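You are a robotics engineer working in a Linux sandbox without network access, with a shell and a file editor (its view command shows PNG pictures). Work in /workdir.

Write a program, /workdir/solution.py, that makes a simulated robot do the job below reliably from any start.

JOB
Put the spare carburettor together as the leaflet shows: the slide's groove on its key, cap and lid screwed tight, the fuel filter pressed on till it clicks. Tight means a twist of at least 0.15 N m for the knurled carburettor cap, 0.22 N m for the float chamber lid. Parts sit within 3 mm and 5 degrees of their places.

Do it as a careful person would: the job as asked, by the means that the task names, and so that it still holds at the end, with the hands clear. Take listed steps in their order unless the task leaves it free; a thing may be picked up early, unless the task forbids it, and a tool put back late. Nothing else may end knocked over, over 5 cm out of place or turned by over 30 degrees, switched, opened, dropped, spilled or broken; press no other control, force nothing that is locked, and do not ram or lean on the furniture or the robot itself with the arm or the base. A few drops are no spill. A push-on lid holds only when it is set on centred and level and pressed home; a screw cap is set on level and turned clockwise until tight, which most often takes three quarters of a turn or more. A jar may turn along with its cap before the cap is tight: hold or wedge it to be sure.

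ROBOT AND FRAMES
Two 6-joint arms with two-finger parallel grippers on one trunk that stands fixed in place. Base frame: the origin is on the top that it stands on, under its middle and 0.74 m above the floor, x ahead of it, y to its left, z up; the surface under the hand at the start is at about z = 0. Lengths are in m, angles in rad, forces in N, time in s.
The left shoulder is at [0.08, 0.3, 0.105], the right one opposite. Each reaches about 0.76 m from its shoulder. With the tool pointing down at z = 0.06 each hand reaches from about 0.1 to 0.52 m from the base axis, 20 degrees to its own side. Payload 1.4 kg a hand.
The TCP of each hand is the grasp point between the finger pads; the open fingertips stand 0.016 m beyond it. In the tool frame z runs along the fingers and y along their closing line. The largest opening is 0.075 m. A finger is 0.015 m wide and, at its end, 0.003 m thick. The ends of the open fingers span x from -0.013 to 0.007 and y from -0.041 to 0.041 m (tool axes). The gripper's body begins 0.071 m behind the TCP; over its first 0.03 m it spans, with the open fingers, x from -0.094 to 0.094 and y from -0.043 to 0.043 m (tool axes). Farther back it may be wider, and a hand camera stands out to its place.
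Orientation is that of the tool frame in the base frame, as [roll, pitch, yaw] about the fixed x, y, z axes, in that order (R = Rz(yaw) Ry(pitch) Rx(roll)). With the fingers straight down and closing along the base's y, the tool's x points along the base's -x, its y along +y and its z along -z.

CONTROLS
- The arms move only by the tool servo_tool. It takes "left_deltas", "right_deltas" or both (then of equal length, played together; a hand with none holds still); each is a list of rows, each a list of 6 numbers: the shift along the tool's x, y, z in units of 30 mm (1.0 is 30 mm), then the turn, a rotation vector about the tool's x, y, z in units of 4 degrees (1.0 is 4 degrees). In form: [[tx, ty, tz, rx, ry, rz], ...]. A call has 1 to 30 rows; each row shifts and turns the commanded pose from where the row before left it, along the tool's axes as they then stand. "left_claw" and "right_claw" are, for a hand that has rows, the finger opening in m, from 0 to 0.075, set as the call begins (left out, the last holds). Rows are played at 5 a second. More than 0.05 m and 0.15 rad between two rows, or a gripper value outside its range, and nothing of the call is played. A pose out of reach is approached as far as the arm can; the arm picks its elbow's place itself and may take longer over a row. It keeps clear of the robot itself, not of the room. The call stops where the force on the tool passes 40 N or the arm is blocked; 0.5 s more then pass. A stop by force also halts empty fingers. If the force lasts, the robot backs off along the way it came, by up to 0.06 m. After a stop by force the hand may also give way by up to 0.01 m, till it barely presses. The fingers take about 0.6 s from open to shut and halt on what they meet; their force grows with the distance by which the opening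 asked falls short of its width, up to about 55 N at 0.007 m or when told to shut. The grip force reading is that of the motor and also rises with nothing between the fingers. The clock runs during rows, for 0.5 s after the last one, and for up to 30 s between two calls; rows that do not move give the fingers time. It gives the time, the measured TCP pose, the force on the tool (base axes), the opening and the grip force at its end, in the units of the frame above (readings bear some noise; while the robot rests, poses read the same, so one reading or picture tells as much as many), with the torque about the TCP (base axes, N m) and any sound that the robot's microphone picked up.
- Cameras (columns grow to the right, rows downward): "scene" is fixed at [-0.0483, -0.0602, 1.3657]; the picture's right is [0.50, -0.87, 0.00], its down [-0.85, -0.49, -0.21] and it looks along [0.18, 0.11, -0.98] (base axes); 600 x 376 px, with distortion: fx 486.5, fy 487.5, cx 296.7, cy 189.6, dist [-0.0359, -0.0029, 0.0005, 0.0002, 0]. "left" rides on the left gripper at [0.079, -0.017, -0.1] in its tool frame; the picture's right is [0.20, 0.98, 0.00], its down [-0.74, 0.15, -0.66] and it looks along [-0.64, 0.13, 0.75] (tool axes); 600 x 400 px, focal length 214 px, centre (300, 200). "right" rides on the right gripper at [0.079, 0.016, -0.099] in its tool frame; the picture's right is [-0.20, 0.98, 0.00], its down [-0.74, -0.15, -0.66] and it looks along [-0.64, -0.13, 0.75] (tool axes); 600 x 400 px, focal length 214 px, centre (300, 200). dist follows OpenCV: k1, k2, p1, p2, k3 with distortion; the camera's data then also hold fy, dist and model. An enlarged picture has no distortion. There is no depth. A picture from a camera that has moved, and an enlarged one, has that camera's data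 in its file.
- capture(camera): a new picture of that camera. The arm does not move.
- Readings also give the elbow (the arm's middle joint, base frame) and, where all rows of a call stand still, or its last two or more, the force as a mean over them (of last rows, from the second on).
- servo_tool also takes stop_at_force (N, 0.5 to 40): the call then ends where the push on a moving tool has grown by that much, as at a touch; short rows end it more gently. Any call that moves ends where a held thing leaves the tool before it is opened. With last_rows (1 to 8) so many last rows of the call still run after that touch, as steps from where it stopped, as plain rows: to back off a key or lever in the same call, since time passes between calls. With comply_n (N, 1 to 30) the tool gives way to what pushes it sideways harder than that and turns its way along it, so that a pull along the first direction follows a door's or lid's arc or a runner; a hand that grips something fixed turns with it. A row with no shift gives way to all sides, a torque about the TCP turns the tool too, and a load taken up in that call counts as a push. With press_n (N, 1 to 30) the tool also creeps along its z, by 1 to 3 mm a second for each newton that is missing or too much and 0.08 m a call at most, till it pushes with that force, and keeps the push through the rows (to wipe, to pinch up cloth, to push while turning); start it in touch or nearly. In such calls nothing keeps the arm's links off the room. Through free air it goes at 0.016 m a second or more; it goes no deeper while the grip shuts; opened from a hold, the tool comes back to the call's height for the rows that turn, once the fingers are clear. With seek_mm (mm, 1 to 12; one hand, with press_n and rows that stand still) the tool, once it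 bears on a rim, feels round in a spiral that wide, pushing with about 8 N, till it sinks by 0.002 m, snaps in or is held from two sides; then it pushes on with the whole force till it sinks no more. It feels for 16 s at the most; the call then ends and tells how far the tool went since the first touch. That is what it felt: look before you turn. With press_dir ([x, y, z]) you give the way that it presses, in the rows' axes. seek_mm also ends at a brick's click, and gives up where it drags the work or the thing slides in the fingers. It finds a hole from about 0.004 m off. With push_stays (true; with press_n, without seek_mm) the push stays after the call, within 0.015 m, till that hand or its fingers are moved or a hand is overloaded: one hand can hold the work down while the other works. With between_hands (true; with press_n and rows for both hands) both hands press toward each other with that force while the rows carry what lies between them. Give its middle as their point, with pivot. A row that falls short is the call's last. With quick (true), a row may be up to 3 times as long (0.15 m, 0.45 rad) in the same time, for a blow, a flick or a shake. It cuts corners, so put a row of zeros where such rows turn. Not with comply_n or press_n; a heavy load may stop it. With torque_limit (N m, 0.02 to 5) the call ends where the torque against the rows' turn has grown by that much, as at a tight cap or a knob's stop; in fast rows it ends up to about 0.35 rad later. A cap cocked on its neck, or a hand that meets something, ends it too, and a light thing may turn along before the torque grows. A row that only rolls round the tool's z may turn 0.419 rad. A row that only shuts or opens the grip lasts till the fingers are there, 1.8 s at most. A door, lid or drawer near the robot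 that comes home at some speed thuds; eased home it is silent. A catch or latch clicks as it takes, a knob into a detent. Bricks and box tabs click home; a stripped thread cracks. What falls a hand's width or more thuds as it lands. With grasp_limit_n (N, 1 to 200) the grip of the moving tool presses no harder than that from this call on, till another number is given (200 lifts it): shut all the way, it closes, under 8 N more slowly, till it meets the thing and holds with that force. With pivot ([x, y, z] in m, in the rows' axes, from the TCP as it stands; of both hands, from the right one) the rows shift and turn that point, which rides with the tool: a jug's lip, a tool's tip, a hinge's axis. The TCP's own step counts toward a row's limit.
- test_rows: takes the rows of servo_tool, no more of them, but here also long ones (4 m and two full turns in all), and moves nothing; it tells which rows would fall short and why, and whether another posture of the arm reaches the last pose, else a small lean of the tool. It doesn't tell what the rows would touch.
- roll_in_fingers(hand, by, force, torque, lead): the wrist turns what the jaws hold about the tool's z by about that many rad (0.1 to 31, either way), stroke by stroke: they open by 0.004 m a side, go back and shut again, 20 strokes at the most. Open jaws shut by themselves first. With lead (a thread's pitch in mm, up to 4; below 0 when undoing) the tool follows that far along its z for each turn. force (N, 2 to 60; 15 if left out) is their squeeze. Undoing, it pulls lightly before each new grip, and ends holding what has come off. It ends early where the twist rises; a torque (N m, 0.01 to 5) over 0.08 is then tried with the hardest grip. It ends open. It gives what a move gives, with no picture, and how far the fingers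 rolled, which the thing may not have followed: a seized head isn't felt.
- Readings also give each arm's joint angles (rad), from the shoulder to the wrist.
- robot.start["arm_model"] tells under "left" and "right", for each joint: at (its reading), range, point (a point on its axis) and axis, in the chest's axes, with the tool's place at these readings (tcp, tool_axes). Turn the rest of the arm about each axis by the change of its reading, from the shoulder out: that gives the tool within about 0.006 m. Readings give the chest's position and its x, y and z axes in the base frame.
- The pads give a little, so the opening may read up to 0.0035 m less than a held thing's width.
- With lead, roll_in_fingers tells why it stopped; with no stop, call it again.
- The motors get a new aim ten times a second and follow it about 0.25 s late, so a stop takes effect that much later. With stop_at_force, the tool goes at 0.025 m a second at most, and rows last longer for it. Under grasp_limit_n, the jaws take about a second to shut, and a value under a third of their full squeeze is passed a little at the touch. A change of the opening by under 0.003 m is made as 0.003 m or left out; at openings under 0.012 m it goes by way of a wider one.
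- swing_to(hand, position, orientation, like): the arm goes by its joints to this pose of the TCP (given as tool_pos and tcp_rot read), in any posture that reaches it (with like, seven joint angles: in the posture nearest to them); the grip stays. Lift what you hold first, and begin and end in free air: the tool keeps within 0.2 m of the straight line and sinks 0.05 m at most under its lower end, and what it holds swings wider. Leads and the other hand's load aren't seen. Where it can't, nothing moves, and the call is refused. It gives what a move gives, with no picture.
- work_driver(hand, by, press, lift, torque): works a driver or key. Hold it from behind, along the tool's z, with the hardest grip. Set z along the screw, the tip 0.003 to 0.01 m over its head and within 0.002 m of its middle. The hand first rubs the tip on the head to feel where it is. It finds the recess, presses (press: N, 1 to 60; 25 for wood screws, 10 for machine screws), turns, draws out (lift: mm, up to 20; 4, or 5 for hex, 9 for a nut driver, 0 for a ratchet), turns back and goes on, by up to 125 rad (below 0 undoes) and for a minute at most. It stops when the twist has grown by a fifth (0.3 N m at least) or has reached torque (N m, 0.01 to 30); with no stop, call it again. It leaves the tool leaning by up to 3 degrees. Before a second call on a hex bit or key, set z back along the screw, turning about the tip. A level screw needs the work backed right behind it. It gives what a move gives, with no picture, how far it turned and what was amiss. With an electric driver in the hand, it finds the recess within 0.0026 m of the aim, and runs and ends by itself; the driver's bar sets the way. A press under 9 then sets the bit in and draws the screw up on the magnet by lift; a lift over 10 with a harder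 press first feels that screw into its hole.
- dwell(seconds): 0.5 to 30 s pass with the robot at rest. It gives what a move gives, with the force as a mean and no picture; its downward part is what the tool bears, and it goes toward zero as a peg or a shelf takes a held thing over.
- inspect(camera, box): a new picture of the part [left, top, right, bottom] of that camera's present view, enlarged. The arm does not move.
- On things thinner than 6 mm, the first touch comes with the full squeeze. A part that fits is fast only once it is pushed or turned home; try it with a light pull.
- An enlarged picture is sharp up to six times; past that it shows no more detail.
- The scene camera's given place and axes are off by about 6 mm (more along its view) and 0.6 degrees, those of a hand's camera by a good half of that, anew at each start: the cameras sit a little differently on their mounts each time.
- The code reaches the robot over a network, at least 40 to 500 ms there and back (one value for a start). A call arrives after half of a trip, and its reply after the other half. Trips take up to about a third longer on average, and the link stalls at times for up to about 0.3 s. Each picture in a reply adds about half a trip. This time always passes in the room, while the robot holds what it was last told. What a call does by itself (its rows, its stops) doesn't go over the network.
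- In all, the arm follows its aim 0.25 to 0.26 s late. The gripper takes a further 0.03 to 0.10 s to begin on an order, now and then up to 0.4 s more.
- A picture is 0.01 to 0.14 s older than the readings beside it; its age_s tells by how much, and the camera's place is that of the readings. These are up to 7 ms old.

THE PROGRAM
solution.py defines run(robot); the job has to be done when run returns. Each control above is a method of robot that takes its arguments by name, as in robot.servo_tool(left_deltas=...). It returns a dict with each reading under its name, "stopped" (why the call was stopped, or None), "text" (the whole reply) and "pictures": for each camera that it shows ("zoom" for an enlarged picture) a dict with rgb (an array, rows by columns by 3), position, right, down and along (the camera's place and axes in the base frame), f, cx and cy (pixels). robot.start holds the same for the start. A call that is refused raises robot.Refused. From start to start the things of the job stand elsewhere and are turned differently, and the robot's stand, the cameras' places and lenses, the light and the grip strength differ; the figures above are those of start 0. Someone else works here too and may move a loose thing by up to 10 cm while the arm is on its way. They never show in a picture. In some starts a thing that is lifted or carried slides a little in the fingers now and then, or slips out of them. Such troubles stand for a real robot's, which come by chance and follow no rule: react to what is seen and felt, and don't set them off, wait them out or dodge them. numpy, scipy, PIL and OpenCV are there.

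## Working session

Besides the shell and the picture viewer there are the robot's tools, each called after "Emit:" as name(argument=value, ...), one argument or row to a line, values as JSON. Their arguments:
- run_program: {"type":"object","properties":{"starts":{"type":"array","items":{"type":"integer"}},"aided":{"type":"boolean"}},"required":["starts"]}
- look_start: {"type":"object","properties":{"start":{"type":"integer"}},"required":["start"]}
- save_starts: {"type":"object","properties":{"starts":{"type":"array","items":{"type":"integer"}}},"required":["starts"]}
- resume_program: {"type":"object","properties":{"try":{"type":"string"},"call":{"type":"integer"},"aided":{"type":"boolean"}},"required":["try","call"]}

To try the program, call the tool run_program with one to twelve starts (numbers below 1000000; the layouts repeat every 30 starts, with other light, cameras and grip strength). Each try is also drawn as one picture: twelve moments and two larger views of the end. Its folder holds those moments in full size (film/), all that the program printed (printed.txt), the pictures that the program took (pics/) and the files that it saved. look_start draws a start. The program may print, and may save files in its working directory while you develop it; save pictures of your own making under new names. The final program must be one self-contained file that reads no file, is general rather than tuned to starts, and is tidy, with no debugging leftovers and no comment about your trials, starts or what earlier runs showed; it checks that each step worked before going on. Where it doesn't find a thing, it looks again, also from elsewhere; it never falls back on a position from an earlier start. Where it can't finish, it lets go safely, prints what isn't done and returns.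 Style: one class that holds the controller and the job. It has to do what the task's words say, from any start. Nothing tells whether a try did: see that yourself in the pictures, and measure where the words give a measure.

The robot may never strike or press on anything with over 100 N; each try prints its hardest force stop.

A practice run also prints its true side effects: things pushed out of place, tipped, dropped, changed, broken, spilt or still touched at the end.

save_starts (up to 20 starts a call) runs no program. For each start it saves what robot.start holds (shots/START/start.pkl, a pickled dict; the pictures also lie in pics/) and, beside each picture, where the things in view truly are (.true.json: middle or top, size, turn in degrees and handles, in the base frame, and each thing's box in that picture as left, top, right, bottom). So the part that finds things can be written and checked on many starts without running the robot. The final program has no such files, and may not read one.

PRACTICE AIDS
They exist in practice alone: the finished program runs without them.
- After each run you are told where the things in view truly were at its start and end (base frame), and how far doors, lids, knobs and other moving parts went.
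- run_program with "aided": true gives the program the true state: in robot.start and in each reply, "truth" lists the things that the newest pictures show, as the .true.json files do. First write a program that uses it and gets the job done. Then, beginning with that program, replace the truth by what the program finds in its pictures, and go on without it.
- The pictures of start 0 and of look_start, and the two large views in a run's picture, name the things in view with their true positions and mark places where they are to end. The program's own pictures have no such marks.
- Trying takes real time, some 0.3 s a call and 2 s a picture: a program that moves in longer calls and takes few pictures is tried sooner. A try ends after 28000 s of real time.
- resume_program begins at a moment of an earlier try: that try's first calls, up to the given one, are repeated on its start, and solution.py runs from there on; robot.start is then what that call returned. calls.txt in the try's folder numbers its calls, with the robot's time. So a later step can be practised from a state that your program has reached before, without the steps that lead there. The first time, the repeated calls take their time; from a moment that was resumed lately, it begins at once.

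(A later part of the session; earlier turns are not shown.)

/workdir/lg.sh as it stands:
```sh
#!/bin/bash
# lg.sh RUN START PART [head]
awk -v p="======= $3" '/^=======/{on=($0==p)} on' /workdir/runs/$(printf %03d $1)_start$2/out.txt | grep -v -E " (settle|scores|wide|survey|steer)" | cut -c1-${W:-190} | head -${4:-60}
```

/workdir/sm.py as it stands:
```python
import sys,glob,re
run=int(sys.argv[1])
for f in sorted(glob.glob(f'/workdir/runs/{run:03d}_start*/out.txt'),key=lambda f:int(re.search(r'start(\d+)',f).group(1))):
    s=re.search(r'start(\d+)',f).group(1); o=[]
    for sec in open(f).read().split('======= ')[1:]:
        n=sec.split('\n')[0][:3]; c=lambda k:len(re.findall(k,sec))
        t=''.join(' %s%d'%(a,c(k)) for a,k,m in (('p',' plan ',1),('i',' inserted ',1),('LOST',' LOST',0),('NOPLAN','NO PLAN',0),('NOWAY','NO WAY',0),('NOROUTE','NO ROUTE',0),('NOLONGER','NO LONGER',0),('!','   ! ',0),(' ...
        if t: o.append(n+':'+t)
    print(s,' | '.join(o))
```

Emit:
run_program(
  starts=[61,62,65,72,73,63,60,67,69,74,79,68],
  aided=true,
)

```text
start 61: the program ran to its end; ended at 1176 s after 574 calls; force stops 0; side effects: none; picture: runs/048_start61/film.png
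truly, at the start (base frame, m): spare carburettor middle [0.235, 0.027, 0.046], turned -90.0 degrees; throttle slide middle [0.242, 0.366, 0.026], turned -124.0 degrees; slide spring middle [0.39, 0.193, 0.013], turned 37.0 degrees; brass float middle [0.14, -0.191, 0.018], turned 129.0 degrees; red fibre washer middle [0.25, -0.283, 0.018], turned -90.0 degrees; knurled carburettor cap middle [0.335, 0.174, 0.013], turned 56.0 degrees; float chamber lid middle [0.178, -0.264, 0.018], turned -86.0 degrees; fuel filter middle [0.285, -0.097, 0.01], turned 102.0 degrees; float parts board middle [0.295, -0.238, 0.01], turned -90.0 degrees; slide parts board middle [0.244, 0.347, 0.023], turned -78.0 degrees; carburettor leaflet middle [0.517, -0.027, 0.133], turned -91.0 degrees
truly, at the end (base frame, m): spare carburettor middle [0.235, 0.027, 0.046], turned -90.0 degrees; throttle slide middle [0.235, 0.057, 0.067], turned -87.0 degrees; jet needle middle [0.235, 0.057, 0.054], turned -93.0 degrees; knurled carburettor cap middle [0.235, 0.057, 0.096], turned -92.0 degrees; float chamber lid middle [0.235, -0.005, 0.076], turned -93.0 degrees; fuel filter middle [0.235, -0.005, 0.104], turned -61.0 degrees; slide parts board middle [0.244, 0.347, 0.023], turned -78.0 degrees; float parts board middle [0.295, -0.238, 0.01], turned -90.0 degrees; carburettor leaflet middle [0.517, -0.027, 0.133], turned -91.0 degrees
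['slide', 'needle', 'spring', 'cap', 'float', 'washer', 'lid', 'filter']
   TRUE filter [  0. -32. 104.] yaw -61.0 tilt 1 [0.079, 0.129] {}
CHECKPOINT filter 573

start 62: the program ran to its end; ended at 1323 s after 637 calls; force stops 0; side effects: none; picture: runs/048_start62/film.png
truly, at the start (base frame, m): spare carburettor middle [0.235, 0.027, 0.046], turned -90.0 degrees; throttle slide middle [0.437, 0.43, 0.017], turned -107.0 degrees; jet needle middle [0.335, 0.247, 0.033], turned -90.0 degrees; slide spring middle [0.321, 0.133, 0.013], turned 14.0 degrees; brass float middle [0.367, -0.114, 0.018], turned 117.0 degrees; red fibre washer middle [0.23, -0.292, 0.018], turned -92.0 degrees; knurled carburettor cap middle [0.447, 0.357, 0.013], turned 97.0 degrees; float chamber lid middle [0.225, -0.141, 0.021], turned 90.0 degrees; fuel filter middle [0.143, -0.247, 0.01], turned 68.0 degrees; slide parts board middle [0.295, 0.292, 0.023], turned -90.0 degrees; float parts board middle [0.277, -0.249, 0.01], turned -92.0 degrees; carburettor leaflet middle [0.537, 0.031, 0.133], turned -98.0 degrees
truly, at the end (base frame, m): spare carburettor middle [0.235, 0.027, 0.046], turned -90.0 degrees; throttle slide middle [0.235, 0.057, 0.067], turned -90.0 degrees; jet needle middle [0.236, 0.057, 0.054], turned -65.0 degrees; knurled carburettor cap middle [0.235, 0.057, 0.096], turned 1.0 degrees; float chamber lid middle [0.235, -0.005, 0.076], turned 30.0 degrees; fuel filter middle [0.235, -0.005, 0.104], turned -73.0 degrees; slide parts board middle [0.295, 0.292, 0.023], turned -90.0 degrees; float parts board middle [0.277, -0.249, 0.01], turned -92.0 degrees; carburettor leaflet middle [0.537, 0.031, 0.133], turned -98.0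 degrees
['slide', 'needle', 'spring', 'cap', 'float', 'washer', 'lid', 'filter']
   TRUE filter [  0. -32. 104.] yaw -73.0 tilt 2 [0.079, 0.129] {}
CHECKPOINT filter 636

start 65: the program ran to its end; ended at 1215 s after 665 calls; force stops 0; side effects: none; picture: runs/048_start65/film.png
truly, at the start (base frame, m): spare carburettor middle [0.235, -0.023, 0.046], turned -90.0 degrees; throttle slide middle [0.436, 0.229, 0.017], turned -179.0 degrees; slide spring middle [0.278, 0.133, 0.013], turned -108.0 degrees; brass float middle [0.362, -0.291, 0.027], turned -7.0 degrees; red fibre washer middle [0.25, -0.333, 0.018], turned -90.0 degrees; knurled carburettor cap middle [0.21, 0.222, 0.022], turned 114.0 degrees; float chamber lid middle [0.155, -0.4, 0.013], turned -92.0 degrees; fuel filter middle [0.35, -0.149, 0.01], turned -64.0 degrees; float parts board middle [0.295, -0.288, 0.01], turned -90.0 degrees; slide parts board middle [0.261, 0.291, 0.023], turned -80.0 degrees; carburettor leaflet middle [0.576, -0.042, 0.133], turned -89.0 degrees
truly, at the end (base frame, m): spare carburettor middle [0.235, -0.023, 0.046], turned -90.0 degrees; red fibre washer middle [0.235, -0.055, 0.063], turned -96.0 degrees; knurled carburettor cap middle [0.235, 0.007, 0.096], turned -8.0 degrees; float chamber lid middle [0.235, -0.055, 0.076], turned -20.0 degrees; fuel filter middle [0.235, -0.055, 0.104], turned -70.0 degrees; float parts board middle [0.295, -0.288, 0.01], turned -90.0 degrees; slide parts board middle [0.261, 0.291, 0.023], turned -80.0 degrees; carburettor leaflet middle [0.576, -0.042, 0.133], turned -89.0 degrees
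['slide', 'needle', 'spring', 'cap', 'float', 'washer', 'lid', 'filter']
   TRUE filter [  0. -32. 104.] yaw -70.0 tilt 1 [0.079, 0.129] {}
CHECKPOINT filter 664

start 72: the program ran to its end; ended at 1141 s after 598 calls; force stops 0; side effects: none; picture: runs/048_start72/film.png
truly, at the start (base frame, m): spare carburettor middle [0.185, 0.027, 0.046], turned -90.0 degrees; throttle slide middle [0.194, 0.337, 0.026], turned -42.0 degrees; slide spring middle [0.376, 0.296, 0.013], turned -67.0 degrees; brass float middle [0.337, -0.165, 0.027], turned 125.0 degrees; red fibre washer middle [0.2, -0.283, 0.018], turned -90.0 degrees; knurled carburettor cap middle [0.288, 0.228, 0.022], turned -94.0 degrees; float chamber lid middle [0.153, -0.393, 0.013], turned -30.0 degrees; fuel filter middle [0.209, -0.175, 0.019], turned -62.0 degrees; float parts board middle [0.245, -0.238, 0.01], turned -90.0 degrees; slide parts board middle [0.22, 0.312, 0.023], turned -90.0 degrees; carburettor leaflet middle [0.488, -0.037, 0.133], turned -90.0 degrees
truly, at the end (base frame, m): spare carburettor middle [0.185, 0.027, 0.046], turned -90.0 degrees; slide spring middle [0.185, 0.057, 0.079], turned -40.0 degrees; red fibre washer middle [0.186, -0.005, 0.063], turned 14.0 degrees; knurled carburettor cap middle [0.185, 0.057, 0.096], turned -171.0 degrees; float chamber lid middle [0.185, -0.005, 0.076], turned -71.0 degrees; fuel filter middle [0.185, -0.005, 0.104], turned -63.0 degrees; slide parts board middle [0.22, 0.312, 0.023], turned -90.0 degrees; float parts board middle [0.245, -0.238, 0.01], turned -90.0 degrees; carburettor leaflet middle [0.488, -0.037, 0.133], turned -90.0 degrees
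['slide', 'needle', 'spring', 'cap', 'float', 'washer', 'lid', 'filter']
   TRUE filter [  0. -32. 104.] yaw -63.0 tilt 1 [0.079, 0.129] {}
CHECKPOINT filter 596

start 73: the program ran to its end; ended at 1362 s after 603 calls; force stops 0; side effects: none; picture: runs/048_start73/film.png
truly, at the start (base frame, m): spare carburettor middle [0.285, 0.027, 0.046], turned -90.0 degrees; throttle slide middle [0.195, 0.408, 0.017], turned 23.0 degrees; jet needle middle [0.385, 0.247, 0.033], turned -90.0 degrees; slide spring middle [0.199, 0.264, 0.013], turned 8.0 degrees; brass float middle [0.229, -0.137, 0.023], turned 49.0 degrees; red fibre washer middle [0.265, -0.29, 0.018], turned -76.0 degrees; knurled carburettor cap middle [0.485, 0.302, 0.013], turned 16.0 degrees; float chamber lid middle [0.305, -0.124, 0.02], turned -65.0 degrees; fuel filter middle [0.202, -0.229, 0.019], turned 12.0 degrees; slide parts board middle [0.345, 0.292, 0.023], turned -90.0 degrees; float parts board middle [0.298, -0.236, 0.01], turned -76.0 degrees; carburettor leaflet middle [0.588, 0.028, 0.133], turned -91.0 degrees
truly, at the end (base frame, m): spare carburettor middle [0.285, 0.027, 0.046], turned -90.0 degrees; throttle slide middle [0.285, 0.057, 0.067], turned -91.0 degrees; jet needle middle [0.284, 0.057, 0.054], turned -69.0 degrees; knurled carburettor cap middle [0.285, 0.057, 0.096], turned -86.0 degrees; float chamber lid middle [0.285, -0.005, 0.076], turned -78.0 degrees; fuel filter middle [0.284, -0.005, 0.104], turned 170.0 degrees; slide parts board middle [0.345, 0.292, 0.023], turned -90.0 degrees; float parts board middle [0.299, -0.236, 0.01], turned -76.0 degrees; carburettor leaflet middle [0.588, 0.028, 0.133], turned -91.0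 degrees
['slide', 'needle', 'spring', 'cap', 'float', 'washer', 'lid', 'filter']
   TRUE filter [ -1. -32. 104.] yaw 170.0 tilt 2 [0.079, 0.129] {}
CHECKPOINT filter 601

start 63: the program ran to its end; ended at 1263 s after 668 calls; force stops 0; side effects: none; picture: runs/048_start63/film.png
truly, at the start (base frame, m): spare carburettor middle [0.235, 0.027, 0.046], turned -90.0 degrees; throttle slide middle [0.394, 0.316, 0.01], turned -80.0 degrees; jet needle middle [0.316, 0.288, 0.033], turned -83.0 degrees; slide spring middle [0.41, 0.284, 0.013], turned -89.0 degrees; brass float middle [0.382, -0.093, 0.018], turned 59.0 degrees; red fibre washer middle [0.236, -0.274, 0.018], turned -87.0 degrees; knurled carburettor cap middle [0.376, 0.161, 0.013], turned 174.0 degrees; float chamber lid middle [0.138, -0.144, 0.013], turned 88.0 degrees; fuel filter middle [0.423, -0.255, 0.01], turned -159.0 degrees; slide parts board middle [0.271, 0.328, 0.023], turned -83.0 degrees; float parts board middle [0.279, -0.228, 0.01], turned -87.0 degrees; carburettor leaflet middle [0.564, 0.045, 0.133], turned -90.0 degrees
truly, at the end (base frame, m): spare carburettor middle [0.235, 0.027, 0.046], turned -90.0 degrees; throttle slide middle [0.235, 0.057, 0.067], turned -89.0 degrees; jet needle middle [0.235, 0.058, 0.054], turned -53.0 degrees; slide spring middle [0.235, 0.058, 0.079], turned 149.0 degrees; knurled carburettor cap middle [0.235, 0.057, 0.096], turned 31.0 degrees; float chamber lid middle [0.235, -0.005, 0.076], turned 126.0 degrees; fuel filter middle [0.235, -0.005, 0.104], turned 108.0 degrees; slide parts board middle [0.271, 0.328, 0.023], turned -82.0 degrees; float parts board middle [0.28, -0.228, 0.01], turned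 -88.0 degrees; carburettor leaflet middle [0.564, 0.045, 0.133], turned -90.0 degrees
['slide', 'needle', 'spring', 'cap', 'float', 'washer', 'lid', 'filter']
   TRUE filter [  0. -32. 104.] yaw 108.0 tilt 1 [0.079, 0.129] {}
CHECKPOINT filter 666

start 60: the program ran to its end; ended at 2130 s after 1161 calls; force stops 0; side effects: none; picture: runs/048_start60/film.png
truly, at the start (base frame, m): spare carburettor middle [0.285, 0.077, 0.046], turned -90.0 degrees; throttle slide middle [0.207, 0.473, 0.017], turned -106.0 degrees; jet needle middle [0.385, 0.297, 0.033], turned -90.0 degrees; slide spring middle [0.391, 0.221, 0.005], turned -11.0 degrees; brass float middle [0.197, -0.235, 0.018], turned -164.0 degrees; red fibre washer middle [0.3, -0.233, 0.018], turned -90.0 degrees; knurled carburettor cap middle [0.252, 0.4, 0.022], turned -18.0 degrees; float chamber lid middle [0.405, -0.192, 0.022], turned -144.0 degrees; fuel filter middle [0.461, -0.055, 0.01], turned -133.0 degrees; slide parts board middle [0.345, 0.342, 0.023], turned -90.0 degrees; float parts board middle [0.345, -0.188, 0.01], turned -90.0 degrees; carburettor leaflet middle [0.614, 0.039, 0.133], turned -95.0 degrees
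truly, at the end (base frame, m): spare carburettor middle [0.285, 0.077, 0.046], turned -90.0 degrees; throttle slide middle [0.285, 0.107, 0.067], turned -93.0 degrees; jet needle middle [0.285, 0.107, 0.054], turned -75.0 degrees; slide spring middle [0.285, 0.107, 0.079], turned -156.0 degrees; brass float middle [0.285, 0.045, 0.05], turned 147.0 degrees; red fibre washer middle [0.284, 0.046, 0.068], turned 133.0 degrees; knurled carburettor cap middle [0.285, 0.107, 0.096], turned -135.0 degrees; float chamber lid middle [0.405, -0.192, 0.022], turned -144.0 degrees; fuel filter middle [0.461, -0.055, 0.01], turned -133.0 degrees; slide parts board middle [0.345, 0.342, 0.023], turned -90.0 degrees; float parts board middle [0.345, -0.188, 0.01], turned -90.0 degrees
['slide', 'needle', 'spring', 'cap', 'float']
 2126 #1160 survey
TROUBLE the washer is not to be seen

start 67: the program ran to its end; ended at 1168 s after 661 calls; force stops 0; side effects: none; picture: runs/048_start67/film.png
truly, at the start (base frame, m): spare carburettor middle [0.285, -0.073, 0.046], turned -90.0 degrees; throttle slide middle [0.24, 0.342, 0.017], turned -25.0 degrees; jet needle middle [0.385, 0.147, 0.033], turned -90.0 degrees; slide spring middle [0.263, 0.16, 0.022], turned -13.0 degrees; brass float middle [0.186, -0.429, 0.018], turned 72.0 degrees; red fibre washer middle [0.3, -0.383, 0.018], turned -90.0 degrees; knurled carburettor cap middle [0.428, 0.237, 0.022], turned 18.0 degrees; float chamber lid middle [0.19, -0.283, 0.013], turned 50.0 degrees; fuel filter middle [0.28, -0.208, 0.01], turned -29.0 degrees; float parts board middle [0.345, -0.338, 0.01], turned -90.0 degrees; slide parts board middle [0.345, 0.192, 0.023], turned -90.0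 degrees; carburettor leaflet middle [0.583, -0.018, 0.133], turned -94.0 degrees
truly, at the end (base frame, m): spare carburettor middle [0.284, -0.073, 0.046], turned -90.0 degrees; throttle slide middle [0.285, -0.044, 0.067], turned -89.0 degrees; red fibre washer middle [0.284, -0.104, 0.063], turned -147.0 degrees; knurled carburettor cap middle [0.285, -0.043, 0.096], turned 35.0 degrees; float chamber lid middle [0.284, -0.105, 0.076], turned -85.0 degrees; fuel filter middle [0.284, -0.105, 0.104], turned -81.0 degrees; float parts board middle [0.345, -0.338, 0.01], turned -90.0 degrees; slide parts board middle [0.345, 0.192, 0.023], turned -90.0 degrees
['slide', 'needle', 'spring', 'cap', 'float', 'washer', 'lid', 'filter']
   TRUE filter [  0. -32. 104.] yaw -81.0 tilt 1 [0.079, 0.129] {}
CHECKPOINT filter 660

start 69: the program ran to its end; ended at 1146 s after 628 calls; force stops 0; side effects: none; picture: runs/048_start69/film.png
truly, at the start (base frame, m): spare carburettor middle [0.235, 0.077, 0.046], turned -90.0 degrees; throttle slide middle [0.334, 0.323, 0.026], turned -25.0 degrees; slide spring middle [0.305, 0.405, 0.022], turned 28.0 degrees; brass float middle [0.286, -0.071, 0.018], turned 58.0 degrees; red fibre washer middle [0.254, -0.266, 0.018], turned -83.0 degrees; knurled carburettor cap middle [0.306, 0.506, 0.019], turned -28.0 degrees; float chamber lid middle [0.343, -0.227, 0.022], turned 48.0 degrees; fuel filter middle [0.248, -0.342, 0.011], turned -90.0 degrees; float parts board middle [0.293, -0.216, 0.01], turned -83.0 degrees; slide parts board middle [0.273, 0.398, 0.023], turned -122.0 degrees; carburettor leaflet middle [0.535, 0.018, 0.133], turned -94.0 degrees
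truly, at the end (base frame, m): spare carburettor middle [0.235, 0.077, 0.046], turned -90.0 degrees; throttle slide middle [0.235, 0.107, 0.067], turned -92.0 degrees; jet needle middle [0.235, 0.107, 0.054], turned -88.0 degrees; slide spring middle [0.235, 0.107, 0.079], turned 32.0 degrees; knurled carburettor cap middle [0.235, 0.107, 0.096], turned -166.0 degrees; float chamber lid middle [0.235, 0.045, 0.076], turned 35.0 degrees; fuel filter middle [0.235, 0.045, 0.104], turned -61.0 degrees; slide parts board middle [0.273, 0.398, 0.023], turned -122.0 degrees; float parts board middle [0.293, -0.216, 0.01], turned -83.0 degrees
['slide', 'needle', 'spring', 'cap', 'float', 'washer', 'lid', 'filter']
   TRUE filter [  0. -32. 104.] yaw -61.0 tilt 1 [0.079, 0.129] {}
CHECKPOINT filter 626

start 74: the program ran to its end; ended at 1152 s after 648 calls; force stops 0; side effects: none; picture: runs/048_start74/film.png
truly, at the start (base frame, m): spare carburettor middle [0.285, 0.027, 0.046], turned -90.0 degrees; throttle slide middle [0.299, 0.381, 0.026], turned -7.0 degrees; jet needle middle [0.383, 0.297, 0.033], turned -73.0 degrees; slide spring middle [0.408, 0.399, 0.022], turned 147.0 degrees; brass float middle [0.466, -0.259, 0.018], turned 34.0 degrees; red fibre washer middle [0.261, -0.318, 0.018], turned -100.0 degrees; knurled carburettor cap middle [0.449, 0.248, 0.018], turned -106.0 degrees; float chamber lid middle [0.424, -0.095, 0.013], turned -178.0 degrees; fuel filter middle [0.388, -0.274, 0.019], turned 157.0 degrees; slide parts board middle [0.332, 0.328, 0.023], turned -73.0 degrees; float parts board middle [0.313, -0.281, 0.01], turned -100.0 degrees; carburettor leaflet middle [0.627, 0.001, 0.133], turned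 -89.0 degrees
truly, at the end (base frame, m): spare carburettor middle [0.285, 0.027, 0.046], turned -90.0 degrees; throttle slide middle [0.285, 0.057, 0.067], turned -90.0 degrees; jet needle middle [0.285, 0.058, 0.054], turned -121.0 degrees; slide spring middle [0.285, 0.057, 0.079], turned 20.0 degrees; knurled carburettor cap middle [0.285, 0.057, 0.096], turned -169.0 degrees; float chamber lid middle [0.285, -0.005, 0.076], turned -168.0 degrees; fuel filter middle [0.285, -0.005, 0.104], turned -69.0 degrees; slide parts board middle [0.332, 0.328, 0.023], turned -73.0 degrees; float parts board middle [0.313, -0.281, 0.01], turned -100.0 degrees
['slide', 'needle', 'spring', 'cap', 'float', 'washer', 'lid', 'filter']
   TRUE filter [  0. -32. 104.] yaw -69.0 tilt 1 [0.079, 0.129] {}
CHECKPOINT filter 646

start 79: the program ran to its end; ended at 1664 s after 388 calls; force stops 18, the hardest at 67 N; side effects: none; picture: runs/048_start79/film.png
truly, at the start (base frame, m): spare carburettor middle [0.285, 0.127, 0.046], turned -90.0 degrees; jet needle middle [0.346, 0.391, 0.033], turned -81.0 degrees; slide spring middle [0.274, 0.378, 0.022], turned 98.0 degrees; brass float middle [0.266, -0.022, 0.018], turned 94.0 degrees; red fibre washer middle [0.298, -0.215, 0.018], turned -91.0 degrees; knurled carburettor cap middle [0.398, 0.491, 0.018], turned -112.0 degrees; float chamber lid middle [0.387, -0.081, 0.022], turned 139.0 degrees; fuel filter middle [0.314, -0.109, 0.019], turned 83.0 degrees; float parts board middle [0.344, -0.17, 0.01], turned -91.0 degrees; slide parts board middle [0.299, 0.428, 0.023], turned -81.0 degrees; carburettor leaflet middle [0.595, 0.21, 0.133], turned -81.0 degrees
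truly, at the end (base frame, m): spare carburettor middle [0.285, 0.127, 0.046], turned -90.0 degrees; throttle slide middle [0.154, 0.12, 0.01], turned 153.0 degrees; jet needle middle [0.346, 0.391, 0.033], turned -81.0 degrees; slide spring middle [0.274, 0.378, 0.022], turned 98.0 degrees; brass float middle [0.266, -0.022, 0.018], turned 94.0 degrees; red fibre washer middle [0.298, -0.215, 0.018], turned -91.0 degrees; knurled carburettor cap middle [0.398, 0.491, 0.018], turned -112.0 degrees; float chamber lid middle [0.387, -0.081, 0.022], turned 139.0 degrees; fuel filter middle [0.314, -0.109, 0.019], turned 83.0 degrees; slide parts board middle [0.299, 0.428, 0.023], turned -81.0 degrees; float parts board middle [0.344, -0.17, 0.01], turned -91.0 degrees; carburettor leaflet middle [0.595, 0.21, 0.133], turned -81.0 degrees
[]
   ! servo_tool stopped in row 3 (left hand): the force on the tool passed its limit at 60 N (the readings are from after the stop); the commanded pos
TROUBLE the slide does not go in

start 68: the program ran to its end; ended at 1066 s after 575 calls; force stops 0; side effects: none; picture: runs/048_start68/film.png
truly, at the start (base frame, m): spare carburettor middle [0.285, 0.077, 0.046], turned -90.0 degrees; throttle slide middle [0.455, 0.241, 0.017], turned -93.0 degrees; jet needle middle [0.385, 0.297, 0.033], turned -90.0 degrees; slide spring middle [0.272, 0.35, 0.022], turned -9.0 degrees; brass float middle [0.202, -0.118, 0.018], turned 40.0 degrees; red fibre washer middle [0.3, -0.233, 0.018], turned -90.0 degrees; knurled carburettor cap middle [0.361, 0.2, 0.013], turned 161.0 degrees; float chamber lid middle [0.427, -0.028, 0.013], turned -66.0 degrees; fuel filter middle [0.358, -0.13, 0.019], turned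 126.0 degrees; slide parts board middle [0.345, 0.342, 0.023], turned -90.0 degrees; float parts board middle [0.345, -0.188, 0.01], turned -90.0 degrees; carburettor leaflet middle [0.604, 0.116, 0.133], turned -91.0 degrees
truly, at the end (base frame, m): spare carburettor middle [0.285, 0.077, 0.046], turned -90.0 degrees; throttle slide middle [0.285, 0.107, 0.067], turned -91.0 degrees; jet needle middle [0.286, 0.107, 0.054], turned -70.0 degrees; slide spring middle [0.286, 0.107, 0.079], turned -5.0 degrees; knurled carburettor cap middle [0.285, 0.107, 0.096], turned 120.0 degrees; float chamber lid middle [0.285, 0.045, 0.076], turned -82.0 degrees; fuel filter middle [0.285, 0.045, 0.104], turned -50.0 degrees; slide parts board middle [0.345, 0.342, 0.023], turned -90.0 degrees; float parts board middle [0.345, -0.188, 0.01], turned -90.0 degrees; carburettor leaflet middle [0.604, 0.116, 0.133], turned -91.0 degrees
['slide', 'needle', 'spring', 'cap', 'float', 'washer', 'lid', 'filter']
   TRUE filter [  0. -32. 104.] yaw -50.0 tilt 1 [0.079, 0.129] {}
CHECKPOINT filter 573
```

```bash
cd /workdir; W=150 ./lg.sh 48 79 slide 70 | grep -v -E " body "; echo; W=150 ./lg.sh 48 60 washer 30
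```

```text
======= slide
  287 #105 spot 0.76 slide [196.42 407.38  10.62] 88.02
  287 #105 plan slide left [180. 100.] 3 -5.08 -0.31 (array([151.5 , 105.28,  10.  ]), array([0.5 , 0.87, 0.  ]))
  322 #108 lying slide 0.75 [-1.26 -0.04  2.1  -0.2  -1.51  0.  ]
  328 #112 lying slide 0.78 [-0.01 -0.1   0.1  -0.16  0.13  0.  ]
  336 #116 grip 18.90 50.90
  338 #118 held slide 0.69 [-0.04  0.04  0.25] [-0.32 -0.01 -0.21] 18.90 50.60
  351 #121 held slide 0.70 [-0.05 -0.14  0.22] [ 0.11 -0.09 -0.22] 18.90 51.20
  371 #130 spot 0.85 slide [160.22 119.99  10.24] 89.73
  371 #130 plan slide left [  0. -50.] 1 -2.00 -0.53 (array([160.,  20.,   0.]), array([0., 0., 1.]))
  414 #134 lying slide 0.70 [-1.15  2.42 -0.05  0.63  0.35  0.01]
  418 #137 lying slide 0.62 [-0.18 -0.51  0.12 -0.39  2.9  -0.02]
   ! servo_tool stopped in row 3 (left hand): the force on the tool passed its limit at 67 N (the readings are from after the stop); the commanded pos
  437 #143 spot 0.78 slide [158.23 118.56  10.19] 87.44
  437 #143 plan slide left [  0. -50.] 1 -1.95 -0.48 (array([160.,  20.,   0.]), array([0., 0., 1.]))
  483 #147 lying slide 0.73 [-2.2   1.89  0.09  0.13  2.36 -0.  ]
  488 #151 lying slide 0.61 [-0.31  0.04 -0.04 -0.32  2.96 -0.02]
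   ! servo_tool stopped in row 3 (left hand): the force on the tool passed its limit at 40 N (the readings are from after the stop); the commanded pos
  507 #157 spot 0.78 slide [158.02 118.56  10.2 ] 87.40
  507 #157 plan slide left [  0. -50.] 1 -1.94 -0.48 (array([160.,  20.,   0.]), array([0., 0., 1.]))
  552 #161 lying slide 0.73 [-2.08  1.73  0.22 -0.02  2.34 -0.  ]
  558 #165 lying slide 0.63 [-0.36 -0.22  0.41 -0.35  3.05 -0.02]
   ! servo_tool stopped in row 3 (left hand): the force on the tool passed its limit at 60 N (the readings are from after the stop); the commanded pos
  576 #171 spot 0.78 slide [158.38 118.88  10.13] 87.50
  576 #171 plan slide left [  0. -50.] 1 -1.93 -0.46 (array([160.,  20.,   0.]), array([0., 0., 1.]))
  622 #175 lying slide 0.73 [-1.67  1.09  1.19 -0.18  2.09 -0.  ]
  627 #179 lying slide 0.62 [-0.57  0.   -0.46 -0.15  3.16 -0.01]
   ! servo_tool stopped in row 3 (left hand): the force on the tool passed its limit at 49 N (the readings are from after the stop); the commanded pos
  646 #185 spot 0.78 slide [158.46 118.71  10.19] 87.36
  646 #185 plan slide left [  0. -50.] 1 -1.91 -0.45 (array([160.,  20.,   0.]), array([0., 0., 1.]))
  691 #189 lying slide 0.74 [-1.82  1.87  0.43  0.13  2.39 -0.  ]
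  697 #193 lying slide 0.62 [-0.37 -0.27 -0.44 -0.38  3.02 -0.02]
   ! servo_tool stopped in row 3 (left hand): the force on the tool passed its limit at 49 N (the readings are from after the stop); the commanded pos
  716 #199 spot 0.77 slide [157.9  118.36  10.12] 87.47
  716 #199 plan slide left [  0. -50.] 1 -1.95 -0.49 (array([160.,  20.,   0.]), array([0., 0., 1.]))
  761 #203 lying slide 0.73 [-2.04  1.73  0.81 -0.22  2.32 -0.  ]
  764 #205 lying slide 0.63 [-0.26 -0.45 -0.03 -0.18  2.96 -0.01]
   ! servo_tool stopped in row 3 (left hand): the force on the tool passed its limit at 48 N (the readings are from after the stop); the commanded pos
  782 #211 spot 0.77 slide [158.79 118.7    9.99] 87.39
  782 #211 plan slide left [  0. -50.] 1 -1.95 -0.48 (array([160.,  20.,   0.]), array([0., 0., 1.]))
  828 #215 lying slide 0.73 [-2.2   1.73  0.32  0.14  2.34  0.  ]
  833 #219 lying slide 0.62 [-0.48 -0.6   0.16 -0.54  3.06 -0.03]
   ! servo_tool stopped in row 3 (left hand): the force on the tool passed its limit at 40 N (the readings are from after the stop); the commanded pos
  852 #225 spot 0.77 slide [158.36 118.69  10.32] 87.47
  852 #225 plan slide left [  0. -50.] 2 -1.95 -0.41 (array([160.,  20.,   0.]), array([0., 0., 1.]))
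  897 #229 lying slide 0.73 [-2.08  1.33  1.14 -0.25  2.21 -0.  ]
  903 #233 lying slide 0.72 [-0.22  0.44 -0.04  0.13  0.31  0.  ]
   ! servo_tool stopped in row 3 (left hand): the force on the tool passed its limit at 40 N (the readings are from after the stop); the commanded pos
  915 #238 spot 0.74 slide [158.57 119.36  10.83] 89.25
  915 #238 plan slide left [  0. -50.] 0 -2.04 -0.67 (array([160.,  20.,   0.]), array([0., 0., 1.]))
  954 #241 lying slide 0.63 [-0.66  1.97 -2.36 -0.12  0.29 -0.  ]
  959 #245 lying slide 0.63 [ 0.09 -0.06 -0.06 -0.06  1.93 -0.  ]
  976 #250 spot 0.77 slide [158.02 118.4    9.9 ] 87.41
  976 #250 plan slide left [  0. -50.] 2 -1.96 -0.42 (array([160.,  20.,   0.]), array([0., 0., 1.]))
 1022 #254 lying slide 0.73 [-2.47  1.82  0.74 -0.18  2.36 -0.  ]
 1027 #258 lying slide 0.62 [-0.23 -0.24  0.16 -0.39  3.32 -0.02]
   ! servo_tool stopped in row 3 (left hand): the force on the tool passed its limit at 40 N (the readings are from after the stop); the commanded pos
 1046 #264 spot 0.78 slide [158.76 119.11  10.15] 87.47
 1046 #264 plan slide left [  0. -50.] 1 -1.94 -0.48 (array([160.,  20.,   0.]), array([0., 0., 1.]))
 1091 #268 lying slide 0.73 [-2.06  1.63  0.8   0.06  2.2  -0.  ]
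 1096 #272 lying slide 0.62 [-0.44 -0.52 -0.05 -0.41  3.18 -0.02]
   ! servo_tool stopped in row 3 (left hand): the force on the tool passed its limit at 47 N (the readings are from after the stop); the commanded pos
 1115 #278 spot 0.78 slide [158.52 118.69  10.25] 87.39
 1115 #278 plan slide left [  0. -50.] 1 -1.93 -0.46 (array([160.,  20.,   0.]), array([0., 0., 1.]))
 1161 #282 lying slide 0.74 [-2.1   1.29  1.14 -0.32  2.21 -0.  ]
 1166 #286 lying slide 0.61 [-0.25  0.28 -0.4  -0.12  3.26 -0.01]
   ! servo_tool stopped in row 3 (left hand): the force on the tool passed its limit at 58 N (the readings are from after the stop); the commanded pos
 1185 #292 spot 0.78 slide [158.44 118.9   10.19] 87.35
 1185 #292 plan slide left [  0. -50.] 1 -1.94 -0.47 (array([160.,  20.,   0.]), array([0., 0., 1.]))
 1230 #296 lying slide 0.72 [-2.    1.48  0.27 -0.15  2.38 -0.  ]

======= washer
 1275 #806 spot 0.75 washer [ 301.69 -252.18   18.  ] 0.34
 1275 #806 plan washer right [0. 0.] 1 0.13 0.31 None
 1286 #809 lying washer 0.73 [ 0.77  3.19 -1.07  0.56  0.13 -0.74]
 1290 #813 lying washer 0.73 [-0.27 -0.25  0.63 -0.23  0.09  0.4 ]
 1298 #817 grip 50.20 14.90
 1301 #819 held washer 0.65 [ 0.25  0.09 -0.03] [ 0.45 -0.11  0.54] 50.20 14.90
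 1301 #819 seat ease 0.56 66
 1308 #821 body 0.53 [ 0.19 -1.11 -0.07 -0.06 -0.16 -0.1 ]
 1308 #822 held washer 0.68 [-0.14 -0.45 -0.04] [-0.16 -0.05  0.31] 50.20 15.10
 1313 #826 body 0.54 [ 0.2  -0.93 -0.1  -0.02 -0.09 -0.27]
 1313 #827 held washer 0.67 [ 0.01 -0.02 -0.  ] [-0.03 -0.    0.04] 50.20 14.50
 1325 #837 sunk [-0.24  0.06  0.31 -0.2   0.18  0.44  1.67  2.34]
 1325 #838 held washer 0.82 [1.03 0.18 0.04] [-0.21 -0.12 -0.41] 50.20 14.30
 1325 #838 inserted 2.75 66 False False
 1331 #842 body 0.54 [-0.31 -0.52 -0.77 -0.03 -0.08 -0.16]
 1331 #843 site washer 0.82 [ 0.82  0.36  5.37  3.69 11.41 89.98]
 1331 #843 plan washer left [260. -10.] 2 -0.44 -0.19 None
 1354 #848 lying washer 0.84 [-0.44 -0.09 -0.32  0.49  0.15 -0.14]
 1358 #852 lying washer 0.83 [ 0.39  0.43  0.1   0.24  0.09 -0.05]
 1366 #856 grip 49.60 12.90
 1368 #858 held washer 0.62 [-0.93  0.88  1.09] [-0.44  0.06 -0.4 ] 49.50 11.60
 1368 #858 seat ease 0.40 68
 1374 #860 body 0.54 [-0.74  0.03 -0.11  0.04 -0.04 -0.09]
 1374 #861 held washer 0.60 [-0.15 -0.93  0.03] [-0.27  0.03  0.16] 49.50 12.10
 1379 #865 body 0.54 [-0.99 -0.04 -0.19  0.04 -0.02 -0.06]
 1379 #866 held washer 0.59 [ 0.14  1.12 -0.06] [ 0.18 -0.02  0.06] 49.50 12.00
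 1390 #875 sunk [0.69 1.18 1.87 1.86 1.56 0.84 2.23]
 1390 #876 held washer 0.76 [ 0.08 -0.24 -0.01] [-0.1   0.    0.26] 49.50 12.50
 1390 #876 inserted 1.99 68 False False
```

```bash
cd /workdir && python3 sm.py 48 | cut -c1-220
```

```text
60 spr: p3 i21 NOLONGER1 | cap: !1 | was: p3 i2 LOST1 !1 site2 TROUBLE1
61 cap: !1 | lid: !1
62 cap: !1 | lid: !1 | fil: p3 NOPLAN1 !1
63 sli: p3 | spr: i3 | cap: !1 | lid: !1
65 cap: !1 | lid: !1
67 cap: !1 | lid: !1
68 cap: !1 | lid: !1
69 cap: !1 | was: p2 i2 site2 | lid: !1
72 cap: !1 | lid: !1 | fil: p2
73 cap: !1 | lid: !1
74 spr: i3 | cap: !1 | lid: !1
79 sli: p20 !18 TROUBLE1
```

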